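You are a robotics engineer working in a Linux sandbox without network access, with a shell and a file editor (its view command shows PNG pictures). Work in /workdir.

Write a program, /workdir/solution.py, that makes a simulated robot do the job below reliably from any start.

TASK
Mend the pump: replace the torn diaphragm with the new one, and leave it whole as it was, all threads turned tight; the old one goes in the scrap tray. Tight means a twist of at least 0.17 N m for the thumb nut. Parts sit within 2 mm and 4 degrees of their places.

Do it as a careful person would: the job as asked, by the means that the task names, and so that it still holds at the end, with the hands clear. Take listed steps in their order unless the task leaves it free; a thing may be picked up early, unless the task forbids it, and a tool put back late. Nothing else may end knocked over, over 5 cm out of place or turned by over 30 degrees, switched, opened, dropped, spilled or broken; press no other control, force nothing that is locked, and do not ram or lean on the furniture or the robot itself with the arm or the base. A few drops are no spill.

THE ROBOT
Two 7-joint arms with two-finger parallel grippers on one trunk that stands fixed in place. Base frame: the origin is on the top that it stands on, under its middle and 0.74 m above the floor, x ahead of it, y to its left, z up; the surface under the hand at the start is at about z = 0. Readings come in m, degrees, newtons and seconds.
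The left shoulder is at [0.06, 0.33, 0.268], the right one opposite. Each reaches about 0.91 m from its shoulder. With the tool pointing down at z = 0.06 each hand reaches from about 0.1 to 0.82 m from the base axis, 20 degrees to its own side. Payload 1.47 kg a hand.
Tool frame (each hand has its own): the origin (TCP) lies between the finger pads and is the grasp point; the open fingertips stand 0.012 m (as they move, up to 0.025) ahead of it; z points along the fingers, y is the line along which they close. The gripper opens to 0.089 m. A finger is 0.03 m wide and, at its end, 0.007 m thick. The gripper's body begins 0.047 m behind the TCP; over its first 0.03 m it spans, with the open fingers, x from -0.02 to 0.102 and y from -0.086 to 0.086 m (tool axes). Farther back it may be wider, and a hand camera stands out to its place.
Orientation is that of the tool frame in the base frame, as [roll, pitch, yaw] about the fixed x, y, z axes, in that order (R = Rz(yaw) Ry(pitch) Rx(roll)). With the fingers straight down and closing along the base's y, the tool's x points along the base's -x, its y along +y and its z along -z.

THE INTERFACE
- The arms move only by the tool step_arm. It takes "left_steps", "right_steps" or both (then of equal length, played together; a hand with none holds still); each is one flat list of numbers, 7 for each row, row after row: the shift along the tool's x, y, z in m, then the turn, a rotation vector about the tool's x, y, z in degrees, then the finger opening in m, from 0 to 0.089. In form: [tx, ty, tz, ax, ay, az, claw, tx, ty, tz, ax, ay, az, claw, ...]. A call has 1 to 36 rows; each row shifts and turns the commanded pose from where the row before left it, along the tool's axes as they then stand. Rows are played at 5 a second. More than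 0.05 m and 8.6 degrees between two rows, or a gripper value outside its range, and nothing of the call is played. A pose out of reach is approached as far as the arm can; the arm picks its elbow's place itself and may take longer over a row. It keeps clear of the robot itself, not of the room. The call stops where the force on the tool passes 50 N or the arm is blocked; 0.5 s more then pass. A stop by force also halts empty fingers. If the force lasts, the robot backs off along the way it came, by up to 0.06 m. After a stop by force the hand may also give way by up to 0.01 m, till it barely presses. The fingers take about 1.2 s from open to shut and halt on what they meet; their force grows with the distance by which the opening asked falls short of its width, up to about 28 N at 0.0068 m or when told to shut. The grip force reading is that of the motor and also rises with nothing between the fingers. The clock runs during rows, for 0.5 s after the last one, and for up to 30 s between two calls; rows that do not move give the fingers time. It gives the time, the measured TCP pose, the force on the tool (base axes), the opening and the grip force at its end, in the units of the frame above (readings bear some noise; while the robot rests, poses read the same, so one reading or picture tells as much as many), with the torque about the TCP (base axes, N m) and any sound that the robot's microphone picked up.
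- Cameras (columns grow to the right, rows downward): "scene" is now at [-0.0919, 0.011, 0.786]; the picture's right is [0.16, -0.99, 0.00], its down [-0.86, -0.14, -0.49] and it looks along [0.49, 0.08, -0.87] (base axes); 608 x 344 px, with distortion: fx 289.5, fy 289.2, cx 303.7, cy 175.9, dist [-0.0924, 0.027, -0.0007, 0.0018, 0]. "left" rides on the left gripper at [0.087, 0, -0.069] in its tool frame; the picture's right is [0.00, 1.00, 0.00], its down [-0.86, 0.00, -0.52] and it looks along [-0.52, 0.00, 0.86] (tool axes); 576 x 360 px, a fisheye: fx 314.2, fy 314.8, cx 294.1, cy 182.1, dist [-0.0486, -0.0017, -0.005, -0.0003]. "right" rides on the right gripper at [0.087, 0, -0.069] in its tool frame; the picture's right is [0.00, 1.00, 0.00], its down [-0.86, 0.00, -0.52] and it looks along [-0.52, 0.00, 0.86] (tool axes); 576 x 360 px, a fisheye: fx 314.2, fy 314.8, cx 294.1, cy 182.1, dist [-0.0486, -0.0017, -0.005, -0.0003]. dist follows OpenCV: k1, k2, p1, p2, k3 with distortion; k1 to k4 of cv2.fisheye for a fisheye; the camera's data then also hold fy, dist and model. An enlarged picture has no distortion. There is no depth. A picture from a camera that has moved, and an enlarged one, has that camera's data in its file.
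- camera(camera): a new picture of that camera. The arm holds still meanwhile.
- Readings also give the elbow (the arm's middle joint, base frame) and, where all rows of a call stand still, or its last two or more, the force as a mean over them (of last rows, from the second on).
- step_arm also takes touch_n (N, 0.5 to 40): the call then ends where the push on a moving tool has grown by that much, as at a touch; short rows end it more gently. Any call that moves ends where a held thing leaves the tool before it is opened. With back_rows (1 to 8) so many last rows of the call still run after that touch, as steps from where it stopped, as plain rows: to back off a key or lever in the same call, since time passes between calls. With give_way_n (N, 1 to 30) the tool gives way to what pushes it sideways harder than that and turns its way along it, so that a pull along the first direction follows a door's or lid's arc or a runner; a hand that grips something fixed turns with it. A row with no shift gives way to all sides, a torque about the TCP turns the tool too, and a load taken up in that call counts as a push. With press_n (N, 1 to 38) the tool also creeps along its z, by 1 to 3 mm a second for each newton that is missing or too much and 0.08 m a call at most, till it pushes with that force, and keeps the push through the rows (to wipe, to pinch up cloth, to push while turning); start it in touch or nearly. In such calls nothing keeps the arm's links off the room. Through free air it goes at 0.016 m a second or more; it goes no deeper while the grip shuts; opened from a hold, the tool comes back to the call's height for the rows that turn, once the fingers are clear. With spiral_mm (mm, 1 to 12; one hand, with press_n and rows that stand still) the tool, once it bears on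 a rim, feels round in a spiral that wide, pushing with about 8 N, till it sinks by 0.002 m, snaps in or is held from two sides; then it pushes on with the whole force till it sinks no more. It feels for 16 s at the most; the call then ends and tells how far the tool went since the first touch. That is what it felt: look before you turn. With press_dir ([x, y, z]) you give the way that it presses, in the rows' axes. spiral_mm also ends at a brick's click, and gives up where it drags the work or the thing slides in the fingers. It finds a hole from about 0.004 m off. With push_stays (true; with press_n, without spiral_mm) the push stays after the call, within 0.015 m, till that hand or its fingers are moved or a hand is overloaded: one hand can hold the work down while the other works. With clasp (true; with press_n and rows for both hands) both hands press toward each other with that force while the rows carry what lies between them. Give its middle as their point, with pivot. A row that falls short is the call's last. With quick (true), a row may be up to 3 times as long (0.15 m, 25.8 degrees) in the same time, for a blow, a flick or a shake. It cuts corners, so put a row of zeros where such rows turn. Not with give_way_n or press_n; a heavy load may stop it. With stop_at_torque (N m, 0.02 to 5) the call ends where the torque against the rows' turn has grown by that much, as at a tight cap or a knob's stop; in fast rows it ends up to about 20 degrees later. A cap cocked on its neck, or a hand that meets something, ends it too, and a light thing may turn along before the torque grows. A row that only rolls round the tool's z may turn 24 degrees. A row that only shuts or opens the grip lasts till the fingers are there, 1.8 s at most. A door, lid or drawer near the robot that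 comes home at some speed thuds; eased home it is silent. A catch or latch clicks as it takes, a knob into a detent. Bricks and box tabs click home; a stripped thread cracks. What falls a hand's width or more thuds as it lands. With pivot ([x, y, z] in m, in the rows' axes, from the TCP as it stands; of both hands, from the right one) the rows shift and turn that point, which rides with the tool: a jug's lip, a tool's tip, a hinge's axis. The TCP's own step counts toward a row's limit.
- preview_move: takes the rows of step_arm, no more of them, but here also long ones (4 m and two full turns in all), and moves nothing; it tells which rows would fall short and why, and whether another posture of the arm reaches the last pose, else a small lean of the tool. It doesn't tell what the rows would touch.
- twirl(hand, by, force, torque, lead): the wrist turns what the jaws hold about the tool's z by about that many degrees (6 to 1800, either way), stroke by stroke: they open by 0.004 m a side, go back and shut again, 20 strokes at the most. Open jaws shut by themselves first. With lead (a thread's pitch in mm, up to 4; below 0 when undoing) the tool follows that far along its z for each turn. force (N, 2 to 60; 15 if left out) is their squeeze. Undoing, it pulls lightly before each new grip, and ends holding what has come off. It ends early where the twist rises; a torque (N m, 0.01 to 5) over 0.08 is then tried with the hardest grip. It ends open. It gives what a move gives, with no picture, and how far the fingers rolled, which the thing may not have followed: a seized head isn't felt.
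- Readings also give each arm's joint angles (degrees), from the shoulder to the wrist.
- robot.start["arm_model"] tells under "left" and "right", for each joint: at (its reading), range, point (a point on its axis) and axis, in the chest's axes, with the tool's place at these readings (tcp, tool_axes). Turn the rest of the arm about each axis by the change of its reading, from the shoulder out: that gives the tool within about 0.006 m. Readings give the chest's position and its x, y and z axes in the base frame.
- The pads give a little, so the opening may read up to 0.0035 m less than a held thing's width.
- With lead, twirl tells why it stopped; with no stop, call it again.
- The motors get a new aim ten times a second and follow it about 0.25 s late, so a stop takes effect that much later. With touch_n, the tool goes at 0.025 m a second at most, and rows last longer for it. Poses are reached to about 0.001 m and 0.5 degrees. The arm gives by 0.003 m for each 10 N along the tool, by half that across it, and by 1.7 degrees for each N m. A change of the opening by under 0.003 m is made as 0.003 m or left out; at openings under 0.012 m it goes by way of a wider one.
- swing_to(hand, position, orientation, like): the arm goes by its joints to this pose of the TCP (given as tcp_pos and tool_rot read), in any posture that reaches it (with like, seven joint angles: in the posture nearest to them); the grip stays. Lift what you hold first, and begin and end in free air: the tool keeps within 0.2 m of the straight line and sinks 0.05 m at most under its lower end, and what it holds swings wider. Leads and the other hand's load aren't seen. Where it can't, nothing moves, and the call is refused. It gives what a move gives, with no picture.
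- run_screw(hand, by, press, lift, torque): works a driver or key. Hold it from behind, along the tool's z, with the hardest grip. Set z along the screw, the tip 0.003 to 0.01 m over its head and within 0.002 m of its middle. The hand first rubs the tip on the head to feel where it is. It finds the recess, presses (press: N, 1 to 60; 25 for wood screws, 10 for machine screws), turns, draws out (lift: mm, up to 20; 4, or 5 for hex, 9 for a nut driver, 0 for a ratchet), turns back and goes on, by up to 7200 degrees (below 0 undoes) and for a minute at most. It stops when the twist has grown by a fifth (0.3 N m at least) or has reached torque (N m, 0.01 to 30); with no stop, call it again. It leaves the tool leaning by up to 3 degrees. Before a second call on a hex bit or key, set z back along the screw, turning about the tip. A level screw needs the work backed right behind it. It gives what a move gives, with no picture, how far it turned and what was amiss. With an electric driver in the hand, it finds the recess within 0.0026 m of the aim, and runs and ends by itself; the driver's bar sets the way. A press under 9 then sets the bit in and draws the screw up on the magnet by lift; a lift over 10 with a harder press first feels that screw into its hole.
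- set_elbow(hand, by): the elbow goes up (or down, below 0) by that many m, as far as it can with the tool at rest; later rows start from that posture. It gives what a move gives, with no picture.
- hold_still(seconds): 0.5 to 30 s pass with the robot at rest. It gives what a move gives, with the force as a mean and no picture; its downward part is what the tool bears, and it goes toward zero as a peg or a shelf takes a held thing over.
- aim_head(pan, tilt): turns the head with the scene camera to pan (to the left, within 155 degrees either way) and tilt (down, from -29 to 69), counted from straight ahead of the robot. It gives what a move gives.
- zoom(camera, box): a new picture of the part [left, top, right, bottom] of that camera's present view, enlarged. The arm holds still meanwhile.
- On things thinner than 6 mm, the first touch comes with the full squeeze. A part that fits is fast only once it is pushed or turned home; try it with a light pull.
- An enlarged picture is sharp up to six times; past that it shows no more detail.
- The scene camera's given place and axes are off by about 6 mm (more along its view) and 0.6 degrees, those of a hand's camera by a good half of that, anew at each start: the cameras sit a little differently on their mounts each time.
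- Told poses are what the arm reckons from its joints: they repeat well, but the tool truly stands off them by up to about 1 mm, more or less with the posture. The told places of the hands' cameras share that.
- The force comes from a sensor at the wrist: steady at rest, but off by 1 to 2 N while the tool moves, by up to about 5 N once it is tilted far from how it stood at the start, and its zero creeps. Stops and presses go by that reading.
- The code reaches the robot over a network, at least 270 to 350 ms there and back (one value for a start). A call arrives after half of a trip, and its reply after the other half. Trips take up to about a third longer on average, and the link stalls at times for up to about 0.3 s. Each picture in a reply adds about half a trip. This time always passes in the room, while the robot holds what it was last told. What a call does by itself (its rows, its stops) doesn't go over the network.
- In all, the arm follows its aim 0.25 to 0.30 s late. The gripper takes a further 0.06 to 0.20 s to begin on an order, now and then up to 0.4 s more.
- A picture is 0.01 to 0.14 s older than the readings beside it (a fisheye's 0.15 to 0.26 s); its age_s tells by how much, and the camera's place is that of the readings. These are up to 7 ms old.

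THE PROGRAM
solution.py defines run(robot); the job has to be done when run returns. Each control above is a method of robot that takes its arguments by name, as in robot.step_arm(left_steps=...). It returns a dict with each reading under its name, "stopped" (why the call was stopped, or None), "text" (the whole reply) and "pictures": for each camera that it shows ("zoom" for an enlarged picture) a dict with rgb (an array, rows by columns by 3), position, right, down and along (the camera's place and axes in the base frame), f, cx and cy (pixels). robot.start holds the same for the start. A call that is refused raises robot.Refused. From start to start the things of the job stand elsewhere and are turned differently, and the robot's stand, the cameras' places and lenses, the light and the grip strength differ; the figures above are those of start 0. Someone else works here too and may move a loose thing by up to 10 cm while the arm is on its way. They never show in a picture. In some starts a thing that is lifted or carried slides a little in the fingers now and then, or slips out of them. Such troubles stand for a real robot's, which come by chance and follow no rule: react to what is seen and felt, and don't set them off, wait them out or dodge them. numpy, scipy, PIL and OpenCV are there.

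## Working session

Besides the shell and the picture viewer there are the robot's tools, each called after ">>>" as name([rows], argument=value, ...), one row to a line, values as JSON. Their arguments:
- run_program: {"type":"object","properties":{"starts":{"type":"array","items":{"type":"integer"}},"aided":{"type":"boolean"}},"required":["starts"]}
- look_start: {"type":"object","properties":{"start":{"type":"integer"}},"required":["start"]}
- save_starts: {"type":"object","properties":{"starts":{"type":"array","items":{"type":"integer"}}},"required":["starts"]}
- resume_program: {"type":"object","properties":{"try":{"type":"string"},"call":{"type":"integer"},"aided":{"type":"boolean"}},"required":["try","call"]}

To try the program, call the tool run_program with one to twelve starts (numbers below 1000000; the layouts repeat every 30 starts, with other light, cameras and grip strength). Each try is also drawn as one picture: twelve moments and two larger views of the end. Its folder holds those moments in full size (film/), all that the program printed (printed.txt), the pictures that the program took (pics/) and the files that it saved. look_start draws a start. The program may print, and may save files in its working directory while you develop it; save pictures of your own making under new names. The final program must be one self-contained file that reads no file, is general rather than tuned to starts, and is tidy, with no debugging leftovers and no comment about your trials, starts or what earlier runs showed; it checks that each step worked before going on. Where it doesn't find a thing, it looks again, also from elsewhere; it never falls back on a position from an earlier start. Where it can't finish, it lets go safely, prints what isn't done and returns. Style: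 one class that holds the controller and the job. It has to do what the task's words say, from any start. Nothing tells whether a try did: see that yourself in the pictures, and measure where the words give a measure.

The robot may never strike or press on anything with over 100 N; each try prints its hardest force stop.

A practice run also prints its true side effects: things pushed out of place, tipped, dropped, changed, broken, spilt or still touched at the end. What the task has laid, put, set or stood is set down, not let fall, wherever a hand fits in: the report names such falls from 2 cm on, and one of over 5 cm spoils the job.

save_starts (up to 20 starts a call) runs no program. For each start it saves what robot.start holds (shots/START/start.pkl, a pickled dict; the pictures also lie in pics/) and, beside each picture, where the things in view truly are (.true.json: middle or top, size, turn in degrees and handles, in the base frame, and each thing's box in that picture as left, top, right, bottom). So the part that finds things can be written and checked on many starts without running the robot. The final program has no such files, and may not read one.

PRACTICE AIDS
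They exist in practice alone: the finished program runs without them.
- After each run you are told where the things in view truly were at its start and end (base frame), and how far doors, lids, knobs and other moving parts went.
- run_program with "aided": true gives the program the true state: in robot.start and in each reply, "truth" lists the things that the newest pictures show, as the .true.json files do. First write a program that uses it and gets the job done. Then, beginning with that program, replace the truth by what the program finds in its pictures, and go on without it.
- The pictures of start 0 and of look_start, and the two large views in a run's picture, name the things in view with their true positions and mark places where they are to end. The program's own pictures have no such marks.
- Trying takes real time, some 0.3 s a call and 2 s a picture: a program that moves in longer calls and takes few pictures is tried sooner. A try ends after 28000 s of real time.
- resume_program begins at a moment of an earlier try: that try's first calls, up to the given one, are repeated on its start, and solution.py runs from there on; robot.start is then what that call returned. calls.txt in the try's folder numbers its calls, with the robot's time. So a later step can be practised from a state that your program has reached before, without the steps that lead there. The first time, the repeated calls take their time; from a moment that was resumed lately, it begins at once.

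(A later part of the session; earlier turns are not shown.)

```bash
cd /workdir && sed -n 900,1422p main.py
```

```text
    def get_bearings(self):
        for hand in SIDE:
            self.hand = hand
            self.rest()
        view = self.scan_bench()
        rough = self.whole_pump.pose
        places = [thing.pose[:3, 3] for thing in (self.whole_pump, self.tray, self.new)]
        for hand in sorted(SIDE, key=lambda hand: self.ease(hand, places).min()):
            self.use(hand)
            self.survey()
        self.use(self.hand)
        self.scene_shift = frame(self.pump.pose[:3, 3] - rough[:3, 3])
        view.pose = self.scene_shift @ view.pose
        for thing in (self.tray, self.new):
            thing.pose = self.scene_shift @ thing.pose
        for thing in (self.old, self.plate, self.head, *self.nuts):
            thing.pose = self.seat_of(thing)
        self.map_clutter(view)

    def examine(self, thing, place):
        """Views a place from all round, where the hand has room. Returns whether the thing is there."""
        self.use_hand_for(place)
        clearance, views = self.clearance(self.relief(thing)), []
        for height, wind in product((max(TRAVEL_Z, place[2] + 0.1), 0.32), (135, 45, -45, -135)):
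            goal = pointing_down((*place[:2], height), heading_of(self.tool()) + wind - self.wind())
            if (len(views) < (4 if height < 0.3 else 2)
                    and self.in_sight(thing, place[None], (goal @ self.mount[self.hand])[:3, 3])
                    and self.room(clearance, apply(goal, self.hand_probes(0.089))) > 0.01 and self.travel(goal)):
                views.append(self.look(place, thing.radius + 0.045))
        return len(views) > 1 and self.recognise(views, thing, place)

    def likely_places(self, thing):
        """Where a thing that is not where it was may be, as seen from one viewpoint after another."""
        near = thing.pose[:3, 3] * (1, 1, 0)
        if thing.handles and norm((self.seat_of(thing)[:3, 3] - near)[:2]) < 0.02:
            yield self.seat_of(thing)[:3, 3] + (0, 0, thing.height)
        for radius, turn in ((0.1, 0), (0.33, None), (0.25, 120), (0.25, -120), (0.45, None), (0.35, 0)):
            if turn is None:
                self.rest()
            else:
                over = np.clip(near[:2], (0.18, -0.25), (0.36, 0.25))
                self.travel(pointing_down((*over, 0.25), heading_of(self.tool()) + turn))
            view = self.look(near, radius, "scene" if turn is None else None)
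            yield from islice(self.spots(view, thing, near, radius), 1 if radius < 0.2 else 3)

    def search(self, thing):
        self.opening[self.hand], tried = 0.089, []
        for place in self.likely_places(thing):
            if sum(norm(place - before) < 0.025 for before in tried) < 1 + (len(tried) > 6):
                tried.append(place)
                if self.examine(thing, place):
                    return
        raise RuntimeError(f"could not find the {thing.name}")

    # ------------------------------------------------------------------ taking and putting

    def standing(self, position, heading):
        """The held thing's upright pose at a position when the tool has that heading."""
        return upright(position, heading - yaw_of(inv(self.in_hand)))

    def grasp(self, handle):
        """Shuts the jaws. Returns whether they hold something of the handle's width."""
        self.jaws(0.0)
        return abs(self.read("finger_gap") - handle.width) < 3 * MM

    def let_go(self, thing):
        opening = thing.opening
        if self.held:
            thing.pose, opening = self.tool() @ self.in_hand, max(opening, self.held_gap + 0.014)
        self.held = None
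        self.jaws(opening)

    def still_held(self):
        """Checks the grip; a thing that has left it is to be looked for near the hand."""
        if self.held and self.read("finger_gap") < self.held_gap - 5 * MM:
            print(f"The {self.held.name} has left the fingers.")
            thing = self.held
            self.let_go(thing)
            thing.lost = True
        return self.held is not None

    def hold(self, thing, pose, clearness=1.0):
        """Notes how a gripped thing lies in the hand, and how well a picture agreed with that."""
        self.held, self.held_gap = thing, float(self.read("finger_gap"))
        self.in_hand, self.clearness = inv(self.tool()) @ pose, clearness

    def look_at(self, thing, pose, margin=0.012):
        return self.look(apply(pose, thing.middle)[0], thing.radius + margin)

    def check_hold(self):
        """Looks whether the held thing has slid between the pads, and if so measures it anew."""
        thing = self.held
        view = self.look_at(thing, self.tool() @ self.in_hand)
        if not self.still_held():
            return False
        expected = view.tool @ self.in_hand
        pose, agreements = self.settle([view], thing, expected, (MM, MM, 0, 0, 0, 0))
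        if norm(pose[:3, 3] - expected[:3, 3]) < 0.4 * MM and agreements.mean() > 0.75 * self.clearness:
            return True
        pads = frame((0, 0, 0.015))

        def slid(x, y, z, pitch):
            return view.tool @ pads @ frame((x, y, z), (0, pitch, 0)) @ inv(pads) @ self.in_hand

        slides = list(product(span(8 * MM, MM), [0], span(10 * MM, MM), span(20, 4)))
        rough = slides[self.snap([view], thing, np.array([slid(*slide) for slide in slides]), 0.6 * MM)]
        numbers, agreements = self.fit([view], thing, lambda x, v: inv(v.pose) @ slid(*(rough + x)),
                                       (3 * MM, 0.5 * MM, 3 * MM, 6))
        self.hold(thing, slid(*(rough + numbers)), agreements.mean())
        print(f"The {thing.name} has slid in the fingers.")
        return True

    def seat_heading(self):
        """The heading at which the fingers pass between the studs, with the wrist least wound."""
        headings = yaw_of(self.pump.pose) + np.array([-90, 90])
        return headings[self.awkwardness(headings).argmin()]

    def reach_down(self, grip):
        """Lowers the open hand round a thing. Returns whether nothing was in the way."""
        start = self.tool()
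        self.move(raised(grip, start[2, 3] - grip[2, 3]))
        if self.move(grip, 4 * MM, touch_n=5):
            self.lift(start[2, 3] - self.tool()[2, 3])
            return False
        return True

    def draw_off(self, thing, pose):
        """Lifts a gripped thing clear of the studs; one that sticks is taken back down."""
        start = self.tool()
        self.hold(thing, pose)
        stopped = self.lift(TRAVEL_Z - start[2, 3], 0.008, touch_n=10)
        if self.still_held() and stopped:
            self.move(start, 4 * MM, touch_n=4)
        return not stopped

    def take_from_pump(self, thing):
        pose = upright((*self.seat_of(thing)[:2, 3], thing.pose[2, 3]), yaw_of(thing.pose))
        grip = pointing_down(pose[:3, 3] + (0, 0, thing.grip_z), self.seat_heading())
        self.opening[self.hand] = thing.opening
        return (self.travel(raised(grip, thing.height + 0.015)) and self.reach_down(grip)
                and self.grasp(thing.handles[0]) and self.draw_off(thing, pose))

    def hover(self, thing, grip):
        """Brings the open hand low over a thing on the bench. Returns whether it got there."""
        self.opening[self.hand] = grip.opening
        hand = apply(grip.tool, self.hand_probes(grip.opening))
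        top = max(HOVER_TIPS, apply(thing.pose, thing.edges)[:, 2].max() + 0.012)
        blocked = (self.on_bench(self.relief(thing), hand[:, :2]) + 5 * MM - hand[:, 2]).max()
        return self.travel(raised(grip.tool, max(top - hand[:, 2].min(), blocked)))

    def take_from_bench(self, thing, grip):
        """Takes an upright thing, after a close look whether it is still there."""
        place, heading = thing.pose[:3, 3], yaw_of(grip.tool)
        thing.lost = True
        if not (self.hover(thing, grip) and self.find(self.look_at(thing, thing.pose, 0.025), thing, place, 0.02)):
            return False
        turn = wrap(yaw_of(thing.pose) + 90 - heading, 180) if thing.period else 0
        if norm(thing.pose[:3, 3] - place) > 0.012 or abs(turn) > 15:
            return False
        tool = pointing_down(thing.pose[:3, 3] + (0, 0, thing.grip_z), heading + turn)
        if not (self.reach_down(tool) and self.grasp(grip.handle)):
            thing.lost = True
            return False
        self.hold(thing, *self.home_in(self.look_at(thing, thing.pose), thing, thing.pose, 3 * MM))
        return True

    def withdraw(self, opening):
        """Opens a level hand and takes it back from the other one."""
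        self.jaws(opening)
        self.move(self.tool() @ frame((0, 0, -0.12)))
        self.rest()

    def hand_over(self, thing):
        """Passes a thing that is held from below to the other hand, which grips it from above."""
        giver, taker, top = self.hand, OTHER[self.hand], thing.handles[0]
        level = frame(MEETING, (-90 * SIDE[giver], 0, 0)) @ pointing_down((0, 0, 0), -90 * SIDE[giver])
        if not (self.travel(level) and self.still_held()):
            return
        pose, given_at = self.tool() @ self.in_hand, apply(inv(self.in_hand), np.array([(0, 0, 0.025)]))[0]
        tools = [pose @ upright((0, -0.9 * given_at[1] * bool(thing.period), 0), yaw) @ self.tool_on(top, 0, MM)
                 for yaw in np.arange(0, 360, thing.period or 5)]
        tool = max(tools, key=lambda tool: tool[2, 0])
        self.held, self.hand, self.opening[taker] = None, taker, top.opening
        if self.travel(tool @ frame((0, 0, -0.06))) and not self.move(tool, 4 * MM, touch_n=5) and self.grasp(top):
            self.hand = giver
            self.withdraw(self.held_gap + 0.016)
            self.hand = taker
        else:
            self.withdraw(top.opening)
            self.hand = giver
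        self.hold(thing, pose)

    def set_right(self, thing, grip):
        """Picks up a thing that lies badly and puts it on free bench, as upright as it can."""
        if self.hover(thing, grip) and self.reach_down(grip.tool) and self.grasp(grip.handle):
            if self.draw_off(thing, thing.pose) and grip.handle.side == "below":
                self.hand_over(thing)
            for _ in range(TRIES):
                if self.still_held():
                    self.put_on_bench(thing)
        thing.lost = True

    def next_grip(self, thing, failed):
        """The best grip within reach, if possible one unlike those that have failed."""
        def like_a_failed(grip):
            ways = [inv(tool) @ grip.tool for tool in failed]
            return sum(norm(way[:3, 3]) < 0.01 and norm(turn_of(way)) < 25 for way in ways)

        grips = sorted(self.grips(thing, thing.pose), key=lambda grip: grip.cost + 3 * like_a_failed(grip))
        return next((grip for grip in grips[:12] if self.reaches(grip.tool)), None)

    def take(self, thing, *other_stops):
        """Gets a thing into the hand, from wherever it is now and however it lies."""
        failed = []
        for _ in range(3 * TRIES):
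            if thing.lost:
                self.search(thing)
            self.use_hand_for(*(stop.pose[:3, 3] for stop in (thing, self.pump, *other_stops)))
            taken = False
            if self.on_seat(thing):
                taken = self.unscrew(thing) if thing.threaded else self.take_from_pump(thing)
                thing.lost = not taken
            elif (grip := self.next_grip(thing, failed)) is None:
                self.use(OTHER[self.hand])
            else:
                failed.append(grip.tool)
                taken = self.take_from_bench(thing, grip) if grip.plain else self.set_right(thing, grip)
            if self.still_held() and taken:
                return
            self.let_go(thing)
        raise RuntimeError(f"could not take the {thing.name}")

    def carry_over(self, pose, height):
        """Brings the held thing to a height over a pose. Returns whether it is there."""
        arrived = self.travel(raised(pose, height) @ inv(self.in_hand))
        return self.still_held() and arrived

    def line_up(self, pose, height):
        """Brings the held thing exactly over a pose, also if it has slid on the way."""
        if not (self.carry_over(pose, height) and self.check_hold()):
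            return False
        self.move(raised(pose, height) @ inv(self.in_hand))
        return self.still_held()

    def height_over(self, pose):
        return (self.tool() @ self.in_hand)[2, 3] - pose[2, 3]

    def lower_onto(self, pose, mouth=3 * MM):
        """Lowers the held thing till it touches, slowly from the height at which it first may.

        Returns how far over the pose it then is.
        """
        for height, pace in ((mouth + 3 * MM, 4 * MM), (-7 * MM, MM)):
            goal = raised(pose, height) @ inv(self.in_hand)
            if self.height_over(pose) > height + MM and self.move(goal, pace, touch_n=4):
                break
        return self.height_over(pose)

    def set_down(self, pose):
        """Lowers the held thing onto a pose and lets go there. Returns whether it stands there."""
        thing = self.held
        height = self.lower_onto(pose)
        if not self.still_held() or height < -6 * MM or height > 9 * MM:
            return False
        self.let_go(thing)
        thing.pose = pose
        return True

    def seen_at(self, thing, tolerance):
        """Backs off from a thing just put down and looks whether it stands where it was put."""
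        self.lift(max(0.04, TRAVEL_Z - self.tool()[2, 3]))
        seen, agreement = self.home_in(self.look_at(thing, thing.pose, 0.02), thing, thing.pose, tolerance + 2 * MM)
        thing.lost = agreement < 0.2 or norm(seen[:3, 3] - thing.pose[:3, 3]) > tolerance
        return not thing.lost

    def put_on_bench(self, thing):
        pose = self.free_place(thing)
        if self.carry_over(pose, HOVER_TIPS) and self.set_down(pose):
            return True
        if self.held:
            self.clutter[norm(BENCH - pose[:2, 3], axis=2) < 0.02] = 0.05
        return False

    def tray_in_place(self):
        """Looks whether the tray is where it was known to be; if not, finds it."""
        before = self.tray.pose
        seen, agreement = self.home_in(self.look_at(self.tray, before, 0.02), self.tray, before, 0.01)
        if agreement > 0.25:
            self.tray.pose = seen
        else:
            self.search(self.tray)
        return norm(self.tray.pose[:3, 3] - before[:3, 3]) < 0.01

    def put_in_tray(self, thing):
        middle = self.tray.pose[:3, 3] + (0, 0, 4 * MM)
        grips = [grip for grip in self.grips(thing, upright(middle)) if grip.plain]
        pose = self.standing(middle, yaw_of(grips[0].tool if grips else self.tool()))
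        return (self.carry_over(pose, HOVER_TIPS) and self.tray_in_place() and self.carry_over(pose, HOVER_TIPS)
                and self.set_down(pose) and self.seen_at(thing, 0.01) and self.tray_in_place())

    def work_home(self, pose, mouth):
        """Lowers the held part into its place. Returns whether it is home.

        At the mouth the hand feels round for the way in. Deeper down it lifts the part and tries
        again a little to one side, since rubbing there would tip a valve over.
        """
        if self.lower_onto(pose, mouth) > mouth - MM and self.still_held():
            self.play([frame()] * 2, press_n=6, spiral_mm=4)
        stuck = self.height_over(pose)
        for x, y in ((0, 0), (1, 0), (-1, 0), (0, 1), (0, -1), (1, 1), (-1, -1), (1, -1), (-1, 1)):
            if not (self.still_held() and 2 * MM < self.height_over(pose) < mouth - MM):
                break
            beside = frame((0.6 * x * MM, 0.6 * y * MM, 0)) @ pose
            self.lift(3 * MM)
            self.move(raised(beside, stuck + 3 * MM) @ inv(self.in_hand))
            self.lower_onto(beside, stuck + 2 * MM)
        return self.still_held() and self.height_over(pose) < 2 * MM

    def lay_aside(self):
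        """Puts a part that did not go in on the bench, so that it is gripped afresh."""
        if self.still_held():
            self.lift(TRAVEL_Z - self.tool()[2, 3], 0.008)
        if self.still_held():
            self.put_on_bench(self.held)

    def put_in_pump(self, thing):
        pose = self.seat_of(thing)
        if not thing.period:
            pose = self.standing(pose[:3, 3], self.seat_heading())
        tips = STUD_TOP - pose[2, 3]
        if not self.line_up(pose, tips + 0.014):
            return False
        if not self.work_home(pose, tips if thing.period else 4 * MM):
            self.lay_aside()
            return False
        self.let_go(thing)
        thing.pose = pose
        return self.seen_at(thing, 2 * MM)

    def bring(self, thing, put, *other_stops):
        for _ in range(TRIES):
            if self.held is None:
                self.take(thing, *other_stops)
            if put(thing):
                return
        raise RuntimeError(f"could not put the {thing.name} in its place")

    def check_valves(self):
        """Looks whether the valves still stand in the fitted plate, and puts back any that does not."""
        self.use_hand_for(self.plate.pose[:3, 3])
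        self.opening[self.hand] = 0.089
        self.travel(pointing_down((*self.plate.pose[:2, 3], TRAVEL_Z), self.seat_heading()))
        view = self.look_at(self.plate, self.plate.pose)
        for valve in self.valves:
            valve.pose = self.seat_of(valve)
            valve.lost = not self.find(view, valve, valve.pose[:3, 3], 3 * MM)
        for valve in self.valves:
            if valve.lost:
                self.search(valve)
            if not self.on_seat(valve):
                self.bring(valve, self.put_in_pump)

    def fit_head(self):
        """Puts the head on, aimed at the valves as they stand; a failed try may have upset them."""
        for _ in range(TRIES):
            self.check_valves()
            middle = np.mean([(inv(self.pump.pose) @ valve.pose)[:2, 3] for valve in self.valves], axis=0)
            self.head.seat[:2, 3] = np.clip(middle, -0.6 * MM, 0.6 * MM)
            self.take(self.head)
            if self.put_in_pump(self.head):
                return
            if self.held or self.head.lost:
                self.bring(self.head, self.put_on_bench)
        raise RuntimeError("could not put the pump head in its place")

    # ------------------------------------------------------------------ the thumb nuts

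    def straddle(self, nut, wind):
        """Puts the open jaws round a nut on its stud, with the wrist wound ready."""
        position = self.seat_of(nut)[:3, 3] + (0, 0, self.risen(nut) + nut.grip_z)
        self.opening[self.hand] = nut.opening
        if norm(self.tool()[:3, 3] - position) > 0.01:
            if not self.travel(pointing_down((*position[:2], TRAVEL_Z), yaw_of(self.tool()))):
                return False
        self.roll(self.wind() - wind)
        return self.reach_down(pointing_down(position, yaw_of(self.tool())))

    def holds_fast(self):
        """Whether the gripped nut resists a short pull; a free one is left a little higher."""
        before, force = self.tool(), self.read("wrist_force")[2]
        self.lift(4 * MM, 1.5 * MM)
        if self.read("wrist_force")[2] > force - 3.5:
            return False
        self.move(before)
        return True

    def stroke(self, nut, angle, **options):
        """Turns the gripped nut, going along with its thread."""
        risen = self.risen(nut)
        rise = np.clip(risen - THREAD_PITCH * angle / 360, -THREAD_PITCH, THREAD_LENGTH) - risen
        nut.pose = raised(nut.pose, rise)
        return self.roll(angle, -rise, **options)

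    def swing_back(self, nut, wind):
        self.jaws(nut.opening - 0.006)
        self.roll(self.wind() - wind)

    def unscrew(self, nut):
        """Turns a nut off its stud. Returns whether it is in the hand."""
        nut.pose = raised(self.seat_of(nut), np.clip(self.risen(nut), 0, THREAD_LENGTH))
        if not self.straddle(nut, -STROKE / 2):
            return False
        for _ in range(STROKES):
            if not self.grasp(nut.handles[0]):
                return False
            self.stroke(nut, -STROKE)
            if self.risen(nut) > THREAD_LENGTH - THREAD_PITCH / 2 and not self.holds_fast():
                return self.draw_off(nut, upright(self.tool()[:3, 3] - (0, 0, nut.grip_z)))
            self.swing_back(nut, -STROKE / 2)
        return False

    def start_thread(self, nut):
        """Sets the held nut on its stud and gives it a first turn. Returns whether it is on."""
        seat = self.seat_of(nut)
        tip = STUD_TOP - seat[2, 3]
        if not self.carry_over(self.standing(seat[:3, 3], yaw_of(self.tool())), tip + 0.024):
            return False
        self.roll(self.wind() - STROKE / 2)
        pose = self.standing(seat[:3, 3], yaw_of(self.tool()))
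        if not self.line_up(pose, tip + 0.022):
            return False
        height = self.lower_onto(raised(pose, tip)) + tip
        if self.still_held() and height > tip - 2 * MM:
            self.play([frame()] * 2, press_n=5, spiral_mm=3)
        if self.still_held():
            self.play([self.in_hand @ frame(turn=(0, 0, -8)) @ inv(self.in_hand)] * 36, press_n=4)
        if not (self.still_held() and 0 < self.height_over(seat) < tip - 2 * MM):
            self.lay_aside()
            return False
        self.let_go(nut)
        nut.pose = raised(seat, THREAD_LENGTH - THREAD_PITCH)
        return True

    def run_down(self, nut):
        """Turns a started nut down, slowly near the end. Returns whether it came tight there."""
        if not self.straddle(nut, STROKE / 2):
            return False
        for _ in range(STROKES):
            if not self.grasp(nut.handles[0]):
                break
            pace = 23.5 if self.risen(nut) > THREAD_PITCH / 2 else 8.4
            if self.stroke(nut, STROKE, pace=pace, stop_at_torque=0.14) and self.tighten(nut):
                return self.risen(nut) < 1.5 * THREAD_PITCH
            self.swing_back(nut, STROKE / 2)
        return False

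    def tighten(self, nut):
        """Turns a nut on in small steps, reading the twist after each. Returns whether it is tight."""
        self.swing_back(nut, 30)
        zero = self.read("wrist_torque")[2]
        twists, borne = [0, 0], 0
        gripped = self.grasp(nut.handles[0])
        while gripped and borne < TWIST_AIM and len(twists) < (32 if borne > 0.1 else 12):
            self.roll(3)
            twists.append(self.read("wrist_torque")[2] - zero)
            borne = max(borne, np.median(twists[-3:]))
        self.jaws(nut.opening)
        print(f"The {nut.name} bears a twist of {borne:.2f} N m.")
        return borne >= TWIST_LEAST

    def screw_on(self, nut):
        """Screws a nut on; one that does not come tight on the head is taken off and started anew."""
        for _ in range(TRIES):
            self.bring(nut, self.start_thread)
            nut.lost = not self.run_down(nut)
            self.let_go(nut)
            if not nut.lost:
                nut.pose = self.seat_of(nut)
                return
        raise RuntimeError(f"the {nut.name} did not come tight")

    # ------------------------------------------------------------------ the job

    def give_up(self):
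        """Puts down what is in the hand, if it can, and gets the hands clear."""
        try:
            if self.still_held():
                self.put_on_bench(self.held)
        except (RuntimeError, self.robot.Refused) as trouble:
            print("Could not put the part down:", trouble)
        if self.still_held() and not self.lift(-self.tool()[2, 3], 4 * MM, touch_n=4):
            print(f"The {self.held.name} is still in the hand.")
            return
        self.held = None
        self.jaws(min(float(self.read("finger_gap")) + 0.016, 0.089))

    def plan(self):
        """The steps of the job, each as its name, a method and that method's arguments."""
        steps = [("find the parts", self.get_bearings, ())]
        steps += [(f"take off the {part.name}", self.bring, (part, self.put_on_bench))
                  for part in (*self.nuts, self.head, self.plate)]
        steps += [("lay the torn diaphragm in the tray", self.bring, (self.old, self.put_in_tray, self.tray))]
        steps += [(f"fit the {part.name}", self.bring, (part, self.put_in_pump)) for part in (self.new, self.plate)]
        steps += [("fit the pump head", self.fit_head, ())]
        return steps + [(f"screw on the {nut.name}", self.screw_on, (nut,)) for nut in self.nuts]

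    def run(self):
        steps = self.plan()
        for number, (_, action, arguments) in enumerate(steps):
            try:
                action(*arguments)
            except (RuntimeError, self.robot.Refused) as trouble:
                print(f"Stopped: {trouble}. Not done:", "; ".join(step[0] for step in steps[number:]))
                self.give_up()
                break
        else:
            print("The pump is mended.")
        self.rest()


def run(robot):
    PumpMender(robot).run()
```

```bash
cd /workdir && cat build.py && cat dev/trace.py && cat dev/hook2.py && cat off.py && cat pq.sh && cat rec2.py && ls runs
```

```text
"""build.py [resume=RUN:N] [chaos=DICT] [last=K] [hook=FILE]"""
import sys,pickle,base64
o=dict(a.split('=',1) for a in sys.argv[1:])
res=''
if 'resume' in o:
    run,n=o['resume'].split(':'); res=base64.b64encode(pickle.load(open(f'runs/{run}/log.pkl','rb'))['checks'][int(n)]).decode()
open('solution.py','w').write(open('main.py').read()+f"\n\nRESUME={res!r}\nCHAOS={o.get('chaos','{}')}\nLAST={o.get('last',99)}\nHOOK=None\n"+(open(o['hook']).read() if 'hook' in o else '')+open('dev/trace.py').read())


def _trace():
    import pickle, sys, time, base64, zlib
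    np.set_printoptions(precision=4, suppress=True, linewidth=250)
    C = PumpMender
    import builtins
    OUT = open('trace.txt', 'w', buffering=1)
    def print(*a): builtins.print(*a, file=OUT)
    def both(*a): builtins.print(*a); print('###', *a)
    globals()['print'] = both
    LOG = []; CHECK = {}
    RES = pickle.loads(zlib.decompress(base64.b64decode(RESUME))) if RESUME else None
    N = [RES['n'] if RES else 0]; STEP = [0]; M = []
    chaos = Record(rng=None, left=None, seen=set())
    def short(T): return '(%.1f %.1f %.1f y%.1f t%.1f)' % (*(T[:3, 3] * 1e3), yaw_of(T), np.degrees(np.arccos(np.clip(T[2, 2], -1, 1))))
    def stack():
        f = sys._getframe(2); names = []
        while f:
            if f.f_code.co_name not in ('play', 'call', 'f', 'g', 'run', 'stack', 'chain', '<module>', '_real_run', 'look_at', 'move'): names.append(f.f_code.co_name)
            if f.f_code.co_name == 'run': break
            f = f.f_back
        return names
    def chain(): return '<'.join(stack()[:3])
    class Spy:
        def __init__(s, robot): s._r = robot; s.start = dict(robot.start); s.Refused = robot.Refused; s.truth = None; s.pic = None
        def __getattr__(s, name):
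            def f(**k):
                m = M[0]
                if name == 'step_arm' and m.held is not None and CHAOS and STEP[0] not in chaos.seen and stack()[0] in ('travel', 'lift') and stack()[1] in ('carry_over', 'draw_off'):
                    key = m.hand + '_steps'; rows = np.array(k[key]).reshape(-1, 7)
                    if chaos.left is None:
                        chaos.left = chaos.rng.uniform(*CHAOS.get('way', (0.03, 0.2))) if chaos.rng.random() < CHAOS.get(STEP[0], CHAOS.get('p', 0)) else 9
                    way = np.cumsum(norm(rows[:, :3], axis=1))
                    if way[-1] > chaos.left:
                        chaos.seen.add(STEP[0]); i = int(np.argmax(way > chaos.left)); rows = rows[:i + 1]
                        rows[i, :6] *= 1 - (way[i] - chaos.left) / norm(rows[i, :3])
                        N[0] += 3; s._r.step_arm(**{key: rows.ravel().tolist()})
                        s._r.step_arm(**{key: [0] * 6 + [min(m.held_gap + 0.012, 0.089)]})
                        r = dict(s._r.step_arm(**{key: [0] * 7})); r['stopped'] = 'CHAOS'
                        both('CHAOS drop of', m.held.name, 'in step', STEP[0], 'at call', N[0])
                        return r
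                    chaos.left -= way[-1]
                N[0] += 1
                r = getattr(s._r, name)(**k)
                if name == 'zoom': s.truth = r.get('truth'); s.pic = r['pictures']['zoom']['rgb']
                if name == 'preview_move' and 'short' in r['text']: print('   preview:', r['text'][:200].replace('\n', ' '))
                return r
            return f
    FIELDS = ('hand', 'opening', 'mount', 'scene_shift', 'bench_colour', 'pump_for', 'clutter', 'in_hand', 'held_gap', 'clearness')
    def checkpoint(self):
        CHECK[N[0]] = zlib.compress(pickle.dumps(dict(n=N[0], step=STEP[0], fields={k: getattr(self, k) for k in FIELDS}, held=self.held and self.held.name, seen=chaos.seen,
            things={t.name: (t.pose, t.lost) for t in self.things + [self.whole_pump]}, state={k: v for k, v in self.state.items() if k not in ('pictures', 'arm_model', 'truth')},
            lens={c: {k: (np.zeros_like(v) if k == 'rgb' else v) for k, v in p.items()} for c, p in self.robot.start['pictures'].items()})))
        print('    checkpoint', N[0], 'step', STEP[0])
    init = C.__init__
    def __init__(self, robot):
        spy = Spy(robot); M.append(self)
        chaos.rng = np.random.default_rng([int(abs(x) * 1e4) for x in robot.start['left_tcp_pos']] + [CHAOS.get('seed', 0)])
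        if RES: spy.start.update(RES['state']); spy.start['pictures'] = RES['lens']
        init(self, spy)
        if RES:
            for k, v in RES['fields'].items(): setattr(self, k, v)
            for t in self.things + [self.whole_pump]:
                t.pose, t.lost = RES['things'][t.name]
                if t.name == RES['held']: self.held = t
            chaos.seen = RES['seen']
    C.__init__ = __init__
    plan = C.plan
    def f(self):
        def step(k, action):
            def g(*a):
                if RES and k < RES['step'] or k > LAST: return
                STEP[0] = k; chaos.left = None; print('=== step', k); checkpoint(self)
                if HOOK: HOOK(self, k, short)
                action(*a)
            return g
        return [(name, step(k, action), a) for k, (name, action, a) in enumerate(plan(self))]
    C.plan = f
    for name in ('search', 'set_right', 'hand_over'):
        def make(real):
            def g(self, *a): checkpoint(self); return real(self, *a)
            return g
        setattr(C, name, make(getattr(C, name)))
    call = C.call
    def f(self, control, **k):
        st = call(self, control, **k); r = self.state; h = self.hand
        if control != 'hold_still':
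            more = [l for l in r['text'].split('\n') if not l.startswith(('left_', 'right_', 'chest', 'head', 'clock', 'stopped'))]
            T = self.tool()
            print('%3d %6.1f %s %s (%.1f %.1f %.1f y%.1f t%.1f) F%s Tz%.2f g%.1f/%.0f w%.0f %s %s %s' % (N[0], r['clock'], h[0], chain(), *T[:3, 3] * 1e3, heading_of(T), norm(lean_of(T)), r[h + '_wrist_force'], r[h + '_wrist_torque'][2], r[h + '_finger_gap'] * 1e3, r[h + '_grasp_force'], self.wind(), {a: b for a, b in k.items() if 'steps' not in a} or '', ('STOP ' + st[:150]) if st else '', ' | '.join(l for l in more if 'joints allow' not in l)[:300]))
        return st
    C.call = f
    look = C.look
    def g(self, *a, **k):
        v = look(self, *a, **k); v.n = N[0]
        tr = [t for t in self.robot.truth or [] if 'centre' in t and any(w in t['name'] for w in ('thumb', 'diaph', 'valve', 'pump head', 'scrap'))]
        LOG.append(dict(n=N[0], who=chain(), args=a, png=cv2.imencode('.png', self.robot.pic)[1], truth=tr, colour=dict(self.bench_colour), hand=self.hand,
                        view={x: getattr(v, x) for x in ('camera', 'pose', 'tool', 'gap', 'f', 'centre')},
                        lost=[t.name for t in self.things if t.lost], poses={t.name: t.pose for t in self.things + [self.whole_pump]}, held=self.held and self.held.name, in_hand=self.in_hand))
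        print('%3d look %s' % (N[0], chain()), ' '.join('%s(%d %d %d y%d t%d)' % (t['name'][:9].replace(' ', '_'), *np.rint(np.array(t['centre']) * 1e3), t['yaw'], t['tilt']) for t in tr if norm(np.array(t['centre'][:2]) - a[0][:2]) < a[1] + 0.01))
        return v
    C.look = g
    def wrap_(name, show):
        real = getattr(C, name)
        def f(self, *a, **k):
            t0 = time.process_time(); r = real(self, *a, **k); print('      %s %s [%.1fs]' % (name, show(self, r, *a), time.process_time() - t0)); return r
        setattr(C, name, f)
    wrap_('home_in', lambda s, r, v, t, p, *_: '%s %s -> %s a=%.2f' % (t.name, short(p), short(r[0]), r[1]))
    wrap_('find', lambda s, r, v, t, *_: '%s %s %s' % (t.name, r, short(t.pose) if r else ''))
    wrap_('recognise', lambda s, r, v, t, near, *_: '%s views %d near %s %s %s' % (t.name, len(v), (near * 1e3).round(), r, (short(t.pose), (apply(t.pose, t.middle)[0] * 1e3).round()) if r else ''))
    wrap_('grips', lambda s, r, t, *_: '%s %d ' % (t.name, len(r)) + ' '.join('%s%s %s c=%.2f' % (g.handle.side, '*' * int(g.plain), short(g.tool), g.cost) for g in r[:2]))
    wrap_('hold', lambda s, r, *_: 'in_hand ' + short(s.in_hand) + ' c=%.2f' % s.clearness)
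    wrap_('check_hold', lambda s, r, *_: '%s in_hand %s a=%.2f' % (r, short(s.in_hand), s.clearness))
    wrap_('survey', lambda s, r: 'pump ' + short(s.whole_pump.pose) + ' mount %s' % (s.mount[s.hand][:3, 3] * 1e3))
    wrap_('free_place', lambda s, r, *_: short(r))
    wrap_('lower_onto', lambda s, r, *_: '%.1f mm' % (r * 1e3))
    real_run = C.run
    def f(self):
        try: real_run(self)
        except Exception:
            import traceback; both(traceback.format_exc())
        finally: pickle.dump(dict(looks=LOG, clutter=self.clutter, checks=CHECK), open('log.pkl', 'wb'))
    C.run = f


_trace()
def HOOK(m, k, short):
    rng = np.random.default_rng(1)
    real = m.lower_onto; H = []
    def spy(*a): H.append(round(real(*a) * 1e3, 1)); return H[-1] / 1e3
    m.lower_onto = spy
    for i in range(14):
        a = rng.uniform(0, 2 * np.pi); off = np.array([np.cos(a), np.sin(a), 0]) * MM
        pose = m.seat_of(m.plate); m.opening[m.hand] = 0.074
        grip = pointing_down(pose[:3, 3] + (0, 0, m.plate.grip_z), m.seat_heading())
        m.travel(raised(grip, 0.035)); m.reach_down(grip); m.grasp(m.plate.handles[0]); m.hold(m.plate, pose)
        m.lift(0.004); m.lower_onto(frame(1.3 * off) @ pose); m.let_go(m.plate); m.plate.pose = pose
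        m.take(m.head); pose = m.seat_of(m.head); m.line_up(pose, 0.042)
        H.clear(); ok = m.work_home(frame(-0.8 * off) @ pose, 0.028)
        print('trial', i, (off * 1e3).round(1), ok, H)
        m.lay_aside()
        if not ok: break
    m.travel(pointing_down(pose[:3, 3] + (0, 0, 0.08), m.seat_heading())); m.look_at(m.head, pose)
    raise RuntimeError('end')
"""offline helpers"""
import pickle,json,glob,time,numpy as np,cv2
from main import *
np.set_printoptions(precision=4,suppress=True,linewidth=220)
class Fake:
    class Refused(Exception): pass
    def __init__(s,n): s.start=pickle.load(open(f'shots/{n%30}/start.pkl','rb'))
def mender(n=0): return PumpMender(Fake(n))
def mkview(m,pic,cam,pose=None,tool=None,gap=0.088):
    v=Record(camera=cam,pose=pose if pose is not None else m.told_pose(pic),tool=tool if tool is not None else np.eye(4),gap=gap,rgb=pic['rgb'].astype(np.float32),f=pic['f'],centre=np.array([pic['cx'],pic['cy']]))
    m.prepare(v); return v
def overlay(m,v,things,sc=1,mask=True):
    im=v.rgb[...,::-1].astype(np.uint8).copy()
    if sc!=1: im=cv2.resize(im,None,fx=sc,fy=sc,interpolation=cv2.INTER_CUBIC)
    if mask:
        c,_=cv2.findContours(cv2.resize(v.hidden,im.shape[1::-1]).astype(np.uint8),cv2.RETR_LIST,cv2.CHAIN_APPROX_SIMPLE); cv2.drawContours(im,c,-1,(255,0,255),1)
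    for k,(t,pose) in enumerate(things):
        seen=inv(v.pose)@pose; e,n=m.visible_edges(v,t,seen)
        if len(e)==0: continue
        for x,y in ((m.project(v,apply(seen,e))+.5)*sc-.5).round().astype(int): cv2.rectangle(im,(x,y),(x+(sc>1),y+(sc>1)),[(0,255,0),(255,255,0),(0,0,255)][k%3],-1)
    return im
def sheet(ims,cols,path,sc=1):
    H=max(i.shape[0] for i in ims);W=max(i.shape[1] for i in ims); out=np.zeros((H*((len(ims)-1)//cols+1),W*cols,3),np.uint8)
    for k,i in enumerate(ims): out[k//cols*H:k//cols*H+i.shape[0],k%cols*W:k%cols*W+i.shape[1]]=i
    if sc!=1: out=cv2.resize(out,None,fx=sc,fy=sc,interpolation=cv2.INTER_AREA)
    cv2.imwrite(path,out)
def load(run,n0=None):
    D=pickle.load(open(f'runs/{run}/log.pkl','rb')); return D['looks'] if n0 is None else [e for e in D['looks'] if e['n']==n0][0]
def restore(m,e):
    m.bench_colour=dict(e['colour']); m.hand=e['hand']
    for t in m.things+[m.whole_pump]: t.pose=e['poses'].get(t.name)
    m.held=next((t for t in m.things if t.name==e['held']),None); m.in_hand=e['in_hand']
    v=Record(rgb=cv2.imdecode(e['png'],1).astype(np.float32),**e['view']); m.prepare(v); return v
def label(im,t): cv2.putText(im,t,(4,16),0,0.55,(0,255,255),2); return im
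#!/bin/sh
# brief trace
W=${W:-200} ./pr.sh $1 $2 $3 | grep -v "checkpoint" | sed -e 's/ F\[[^]]*\] Tz[-0-9.]*//' | awk '/travel<(examine|rest|search)/ && !/STOP/ {next} {print}'
from rec import *
m=mender(); ims=[]
pre=[a for a in sys.argv[1:] if ':' not in a]; want=[a for a in sys.argv[1:] if ':' in a]
W=[]; real=m.weigh
def spy(*a): r=real(*a); W.append(r); return r
m.weigh=spy
for c in cases(runs(*pre)):
    if want and f'{c.run[9:]}:{c.n}' not in want: continue
    views,thing=setup(m,c); m.clutter=pickle.load(open(f'runs/{c.run}/log.pkl','rb'))['clutter']; W.clear(); t0=time.time()
    for t in m.things: t.lost=t.name in c.es[-1].get('lost',())
    ok=m.recognise(views,thing,c.near); o=sorted(W,key=lambda e:-e[1]); o=o[:1]+[e for e in o[1:] if e[0][:3,2]@o[0][0][:3,2]<0.9][:1]
    print(c.run[9:],c.n,c.name[:12],len(views),ts(c.truth),ok,ps(thing,thing.pose) if ok else '',' | '.join('s%.2f %s'%(s,ps(thing,p)) for p,s in o),'%.0fs'%(time.time()-t0),flush=True)
    if want:
        for v in (views+views)[:4]: ims.append(label(overlay(m,v,[(thing,o[0][0])] if o else []),f'{c.run[9:]}:{c.n}'))
if ims: sheet(ims,4,'pics/a.png',0.6)
003_start0
004_start0
005_start0
006_start0
007_start0
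008_start0
009_start0
010_start0
011_start0
012_start0
013_start25
014_start1
014_start2
014_start6
015_start1
015_start2
015_start3
015_start4
016_start3
017_start1
018_start10
018_start11
018_start12
018_start13
018_start14
018_start15
018_start3
018_start5
018_start6
018_start7
018_start8
018_start9
019_start14
020_start14
021_start14
022_start14
023_start0
024_start16
024_start17
024_start18
024_start19
024_start20
024_start21
024_start22
024_start23
025_start23
026_start23
```

```bash
cd /workdir && cat o1.py && cat rec.py && nproc && (time python o1.py 2>&1 | tail -35)
```

```text
from off import *
ims=[]
for s in range(30):
    m=mender(s); p=dict(m.robot.start['pictures']['scene'])
    K=np.array([[p['f'],0,p['cx']],[0,p['fy'],p['cy']],[0,0,1]]); K2=np.array([[500,0,300],[0,500,130],[0,0,1.]])
    a,b=cv2.initUndistortRectifyMap(K,np.array(p['dist']),None,K2,(608,346),cv2.CV_32FC1)
    p.update(rgb=cv2.remap(p['rgb'],a,b,cv2.INTER_CUBIC),f=500,cx=300,cy=130)
    v=mkview(m,p,'scene')
    T={t['name']:t for t in json.load(open(f'shots/{s}/pics/000_scene.true.json'))['things'] if 'centre' in t}
    out=[];L=[]
    for th,n in((m.whole_pump,'pump head'),(m.tray,'scrap tray'),(m.new,'new diaphragm')):
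        t0=time.time(); c=[]
        for g in m.guesses([v],th,np.array([.25,0,0]),0.3,np.eye(4)):
            p,a=m.home_in(v,th,g.pose,g.reach); c.append((p,m.likeness([v],g.skin,p),a))
        c.sort(key=lambda e:-e[1]-e[2])
        out.append('%s %.1fs '%(n[:4],time.time()-t0)+' '.join('[%.0f y%.0f %.2f %.2f]'%(norm(p[:2,3]-T[n]['centre'][:2])*1e3,yaw_of(p),l,a) for p,l,a in c[:2]))
        if c: L.append((th,c[0][0]))
    print(s,' | '.join(out))
    if s<6: ims.append(overlay(m,v,L))
sheet(ims,3,'pics/a.png')
from off import *
import re,sys
KIND={'torn diaphragm':'torn diaphragm','new diaphragm':'new diaphragm','valve plate':'valve plate','pump head':'pump head','first thumb nut':'thumb nut','second thumb nut':'thumb nut','first valve':'pump valve','second valve':'pump valve','scrap tray':'scrap tray'}
def cases(runs):
    for run in runs:
        L=load(run); last=0; D={e['n']:e for e in L}; ns=[]
        for l in open(f'runs/{run}/trace.txt'):
            g=re.match(r'\s*(\d+) look examine',l)
            if g: ns.append(int(g[1]))
            g=re.match(r'\s*recognise (.*) views (\d+) near .*?\] (\w+)',l)
            if g:
                es=[D[n] for n in ns[-int(g[2]):]]; near=es[0]['args'][0]
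                tr=[t for e in es for t in e['truth'] if t['name']==KIND[g[1]] and norm(np.array(t['centre'][:2])-near[:2])<0.05]
                tr.sort(key=lambda t:norm(np.array(t['centre'][:2])-near[:2]))
                yield Record(run=run,name=g[1],es=es,near=near,truth=tr[0] if tr else None,was=g[3],n=es[-1]['n'])
def setup(m,c):
    views=[restore(m,e) for e in c.es]; return views,next(t for t in m.things if t.name==c.name)
def ts(t): return 'none' if t is None else '(%d %d %d y%d t%d)'%(*np.rint(np.array(t['centre'])*1e3),t['yaw'],t['tilt'])
def ps(t,p): return '(%.0f %.0f %.0f y%.0f t%.0f)'%(*apply(p,t.middle)[0]*1e3,yaw_of(p),tilt_of(p))
def runs(*pre): return [r[5:] for p in pre for r in sorted(glob.glob(f'runs/{p}*'))]
if __name__=='__main__':
    for c in cases(runs('024')): print(c.run,c.n,c.name,len(c.es),(c.near*1e3).round(),ts(c.truth),c.was)
2
0 pump 2.9s [5 y-0 0.68 0.55] [221 y-20 0.36 0.13] | scra 0.7s [8 y71 0.95 0.51] [61 y79 0.44 0.26] | new  0.1s [3 y0 0.75 0.61] [12 y0 0.25 0.21]
1 pump 2.7s [1 y0 0.64 0.54] [298 y-24 0.35 0.21] | scra 0.6s [5 y90 0.89 0.46] [38 y92 0.52 0.40] | new  0.1s [3 y0 0.74 0.60] [9 y0 0.30 0.17]
2 pump 2.6s [10 y-0 0.62 0.53] [277 y-9 0.50 0.16] | scra 0.6s [7 y22 0.90 0.53] [24 y29 0.62 0.27] | new  0.1s [11 y0 0.75 0.57]
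3 pump 2.5s [11 y0 0.61 0.57] [192 y-6 0.32 0.26] | scra 0.6s [11 y90 0.93 0.51] [23 y-3 0.61 0.24] | new  0.1s [11 y0 0.72 0.57] [11 y0 0.70 0.53]
4 pump 2.7s [8 y-0 0.63 0.55] [306 y-13 0.44 0.17] | scra 0.6s [10 y74 0.94 0.50] [32 y-2 0.56 0.25] | new  0.1s [7 y0 0.74 0.60] [7 y0 0.74 0.57]
5 pump 2.4s [6 y-0 0.60 0.53] [259 y-12 0.45 0.17] | scra 0.7s [4 y169 0.94 0.44] [34 y171 0.59 0.25] | new  0.1s [6 y0 0.65 0.57]
6 pump 2.5s [20 y0 0.60 0.52] [260 y-13 0.42 0.19] | scra 0.6s [17 y90 0.88 0.59] [51 y64 0.57 0.23] | new  0.1s [19 y0 0.78 0.64] [6 y0 0.17 0.21]
7 pump 2.4s [8 y0 0.62 0.58] [236 y-11 0.29 0.27] | scra 0.6s [7 y91 0.90 0.54] [42 y91 0.50 0.48] | new  0.1s [8 y0 0.76 0.63] [20 y0 0.21 0.19]
8 pump 2.5s [16 y0 0.62 0.55] [261 y-7 0.48 0.17] | scra 0.6s [13 y90 0.89 0.47] [42 y90 0.51 0.47] | new  0.1s [17 y0 0.67 0.57] [18 y0 0.24 0.22]
9 pump 2.5s [12 y1 0.65 0.53] [334 y39 0.36 0.17] | scra 0.7s [14 y90 0.84 0.56] [50 y93 0.50 0.37] | new  0.1s [12 y0 0.81 0.61] [19 y0 0.17 0.26]
10 pump 2.5s [15 y1 0.60 0.43] [295 y-5 0.42 0.18] | scra 0.6s [14 y90 0.83 0.56] [49 y127 0.41 0.22] | new  0.1s [16 y0 0.71 0.54] [9 y0 0.45 0.13]
11 pump 2.5s [9 y-0 0.67 0.60] [366 y-26 0.34 0.19] | scra 0.6s [8 y91 0.87 0.60] [50 y-180 0.34 0.37] | new  0.1s [8 y0 0.75 0.61] [8 y0 0.75 0.59]
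12 pump 2.4s [6 y0 0.68 0.57] [292 y-12 0.50 0.15] | scra 0.6s [9 y90 0.88 0.58] [44 y90 0.50 0.49] | new  0.1s [7 y0 0.77 0.65] [16 y0 0.20 0.22]
13 pump 2.5s [4 y-0 0.60 0.52] [229 y-13 0.35 0.19] | scra 0.6s [3 y91 0.85 0.54] [53 y-179 0.29 0.43] | new  0.1s [5 y0 0.72 0.51] [20 y0 0.28 0.20]
14 pump 2.4s [6 y0 0.65 0.54] [337 y-8 0.52 0.16] | scra 0.5s [4 y21 0.95 0.48] [34 y23 0.58 0.29] | new  0.1s [6 y0 0.70 0.56] [6 y0 0.70 0.53]
15 pump 2.3s [14 y-0 0.63 0.52] [315 y-5 0.47 0.18] | scra 0.6s [15 y90 0.87 0.66] [45 y179 0.40 0.33] | new  0.1s [15 y0 0.78 0.63] [14 y0 0.78 0.61]
16 pump 2.5s [11 y1 0.63 0.55] [259 y-83 0.39 0.18] | scra 0.5s [10 y91 0.90 0.55] [40 y91 0.52 0.46] | new  0.1s [9 y0 0.65 0.53] [8 y0 0.26 0.22]
17 pump 2.4s [10 y1 0.65 0.54] [302 y-10 0.48 0.15] | scra 0.6s [10 y14 0.88 0.60] [29 y4 0.48 0.22] | new  0.1s [7 y0 0.80 0.67]
18 pump 2.3s [6 y-0 0.68 0.53] [151 y-176 0.33 0.15] | scra 0.6s [5 y60 0.91 0.39] [31 y60 0.67 0.22] | new  0.1s [8 y0 0.75 0.55] [15 y0 0.17 0.23]
19 pump 2.4s [13 y0 0.64 0.53] [251 y-13 0.41 0.13] | scra 0.6s [16 y91 0.93 0.49] [46 y90 0.54 0.43] | new  0.1s [12 y0 0.66 0.59]
20 pump 2.3s [5 y0 0.69 0.43] [292 y-13 0.43 0.14] | scra 0.5s [7 y124 0.95 0.44] [30 y124 0.62 0.27] | new  0.1s [8 y0 0.74 0.58] [21 y0 0.25 0.24]
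21 pump 2.3s [4 y0 0.67 0.57] [285 y-10 0.50 0.16] | scra 0.6s [5 y122 0.94 0.53] [36 y118 0.54 0.29] | new  0.1s [4 y0 0.80 0.59] [17 y0 0.25 0.27]
22 pump 2.4s [11 y0 0.61 0.59] [298 y-15 0.45 0.17] | scra 0.6s [13 y90 0.86 0.54] [33 y12 0.55 0.16] | new  0.1s [13 y0 0.77 0.61] [10 y0 0.29 0.15]
23 pump 2.5s [8 y-0 0.69 0.48] [313 y-12 0.40 0.18] | scra 0.6s [10 y174 0.95 0.43] [43 y174 0.59 0.29] | new  0.1s [7 y0 0.75 0.62] [7 y0 0.75 0.61]
24 pump 2.6s [10 y1 0.62 0.53] [258 y-14 0.42 0.16] | scra 0.7s [10 y62 0.95 0.34] [43 y79 0.51 0.19] | new  0.1s [9 y0 0.64 0.54] [9 y0 0.60 0.48]
25 pump 2.5s [4 y0 0.60 0.57] [316 y-12 0.43 0.19] | scra 0.6s [6 y90 0.87 0.60] [39 y92 0.51 0.43] | new  0.1s [4 y0 0.69 0.61] [16 y0 0.25 0.18]
26 pump 2.3s [21 y0 0.63 0.42] [234 y-20 0.32 0.21] | scra 0.6s [23 y7 0.91 0.51] [14 y177 0.66 0.27] | new  0.1s [22 y0 0.72 0.60] [17 y0 0.20 0.12]
27 pump 2.4s [5 y-0 0.63 0.55] [266 y-12 0.31 0.20] | scra 0.6s [6 y90 0.87 0.50] [35 y92 0.51 0.41] | new  0.1s [5 y0 0.78 0.62] [20 y0 0.16 0.20]
28 pump 2.3s [11 y0 0.62 0.54] [271 y-10 0.33 0.33] | scra 0.5s [10 y91 0.88 0.48] [30 y92 0.51 0.48] | new  0.1s [11 y0 0.66 0.51] [23 y0 0.23 0.16]
29 pump 2.3s [8 y0 0.60 0.57] [299 y-17 0.38 0.16] | scra 0.7s [7 y91 0.90 0.56] [56 y180 0.41 0.32] | new  0.1s [9 y0 0.73 0.64] [7 y0 0.27 0.20]
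real	1m37.884s
user	1m33.021s
sys	0m11.808s
```

```bash
cd /workdir && python build.py
```

```text
(no output)
```

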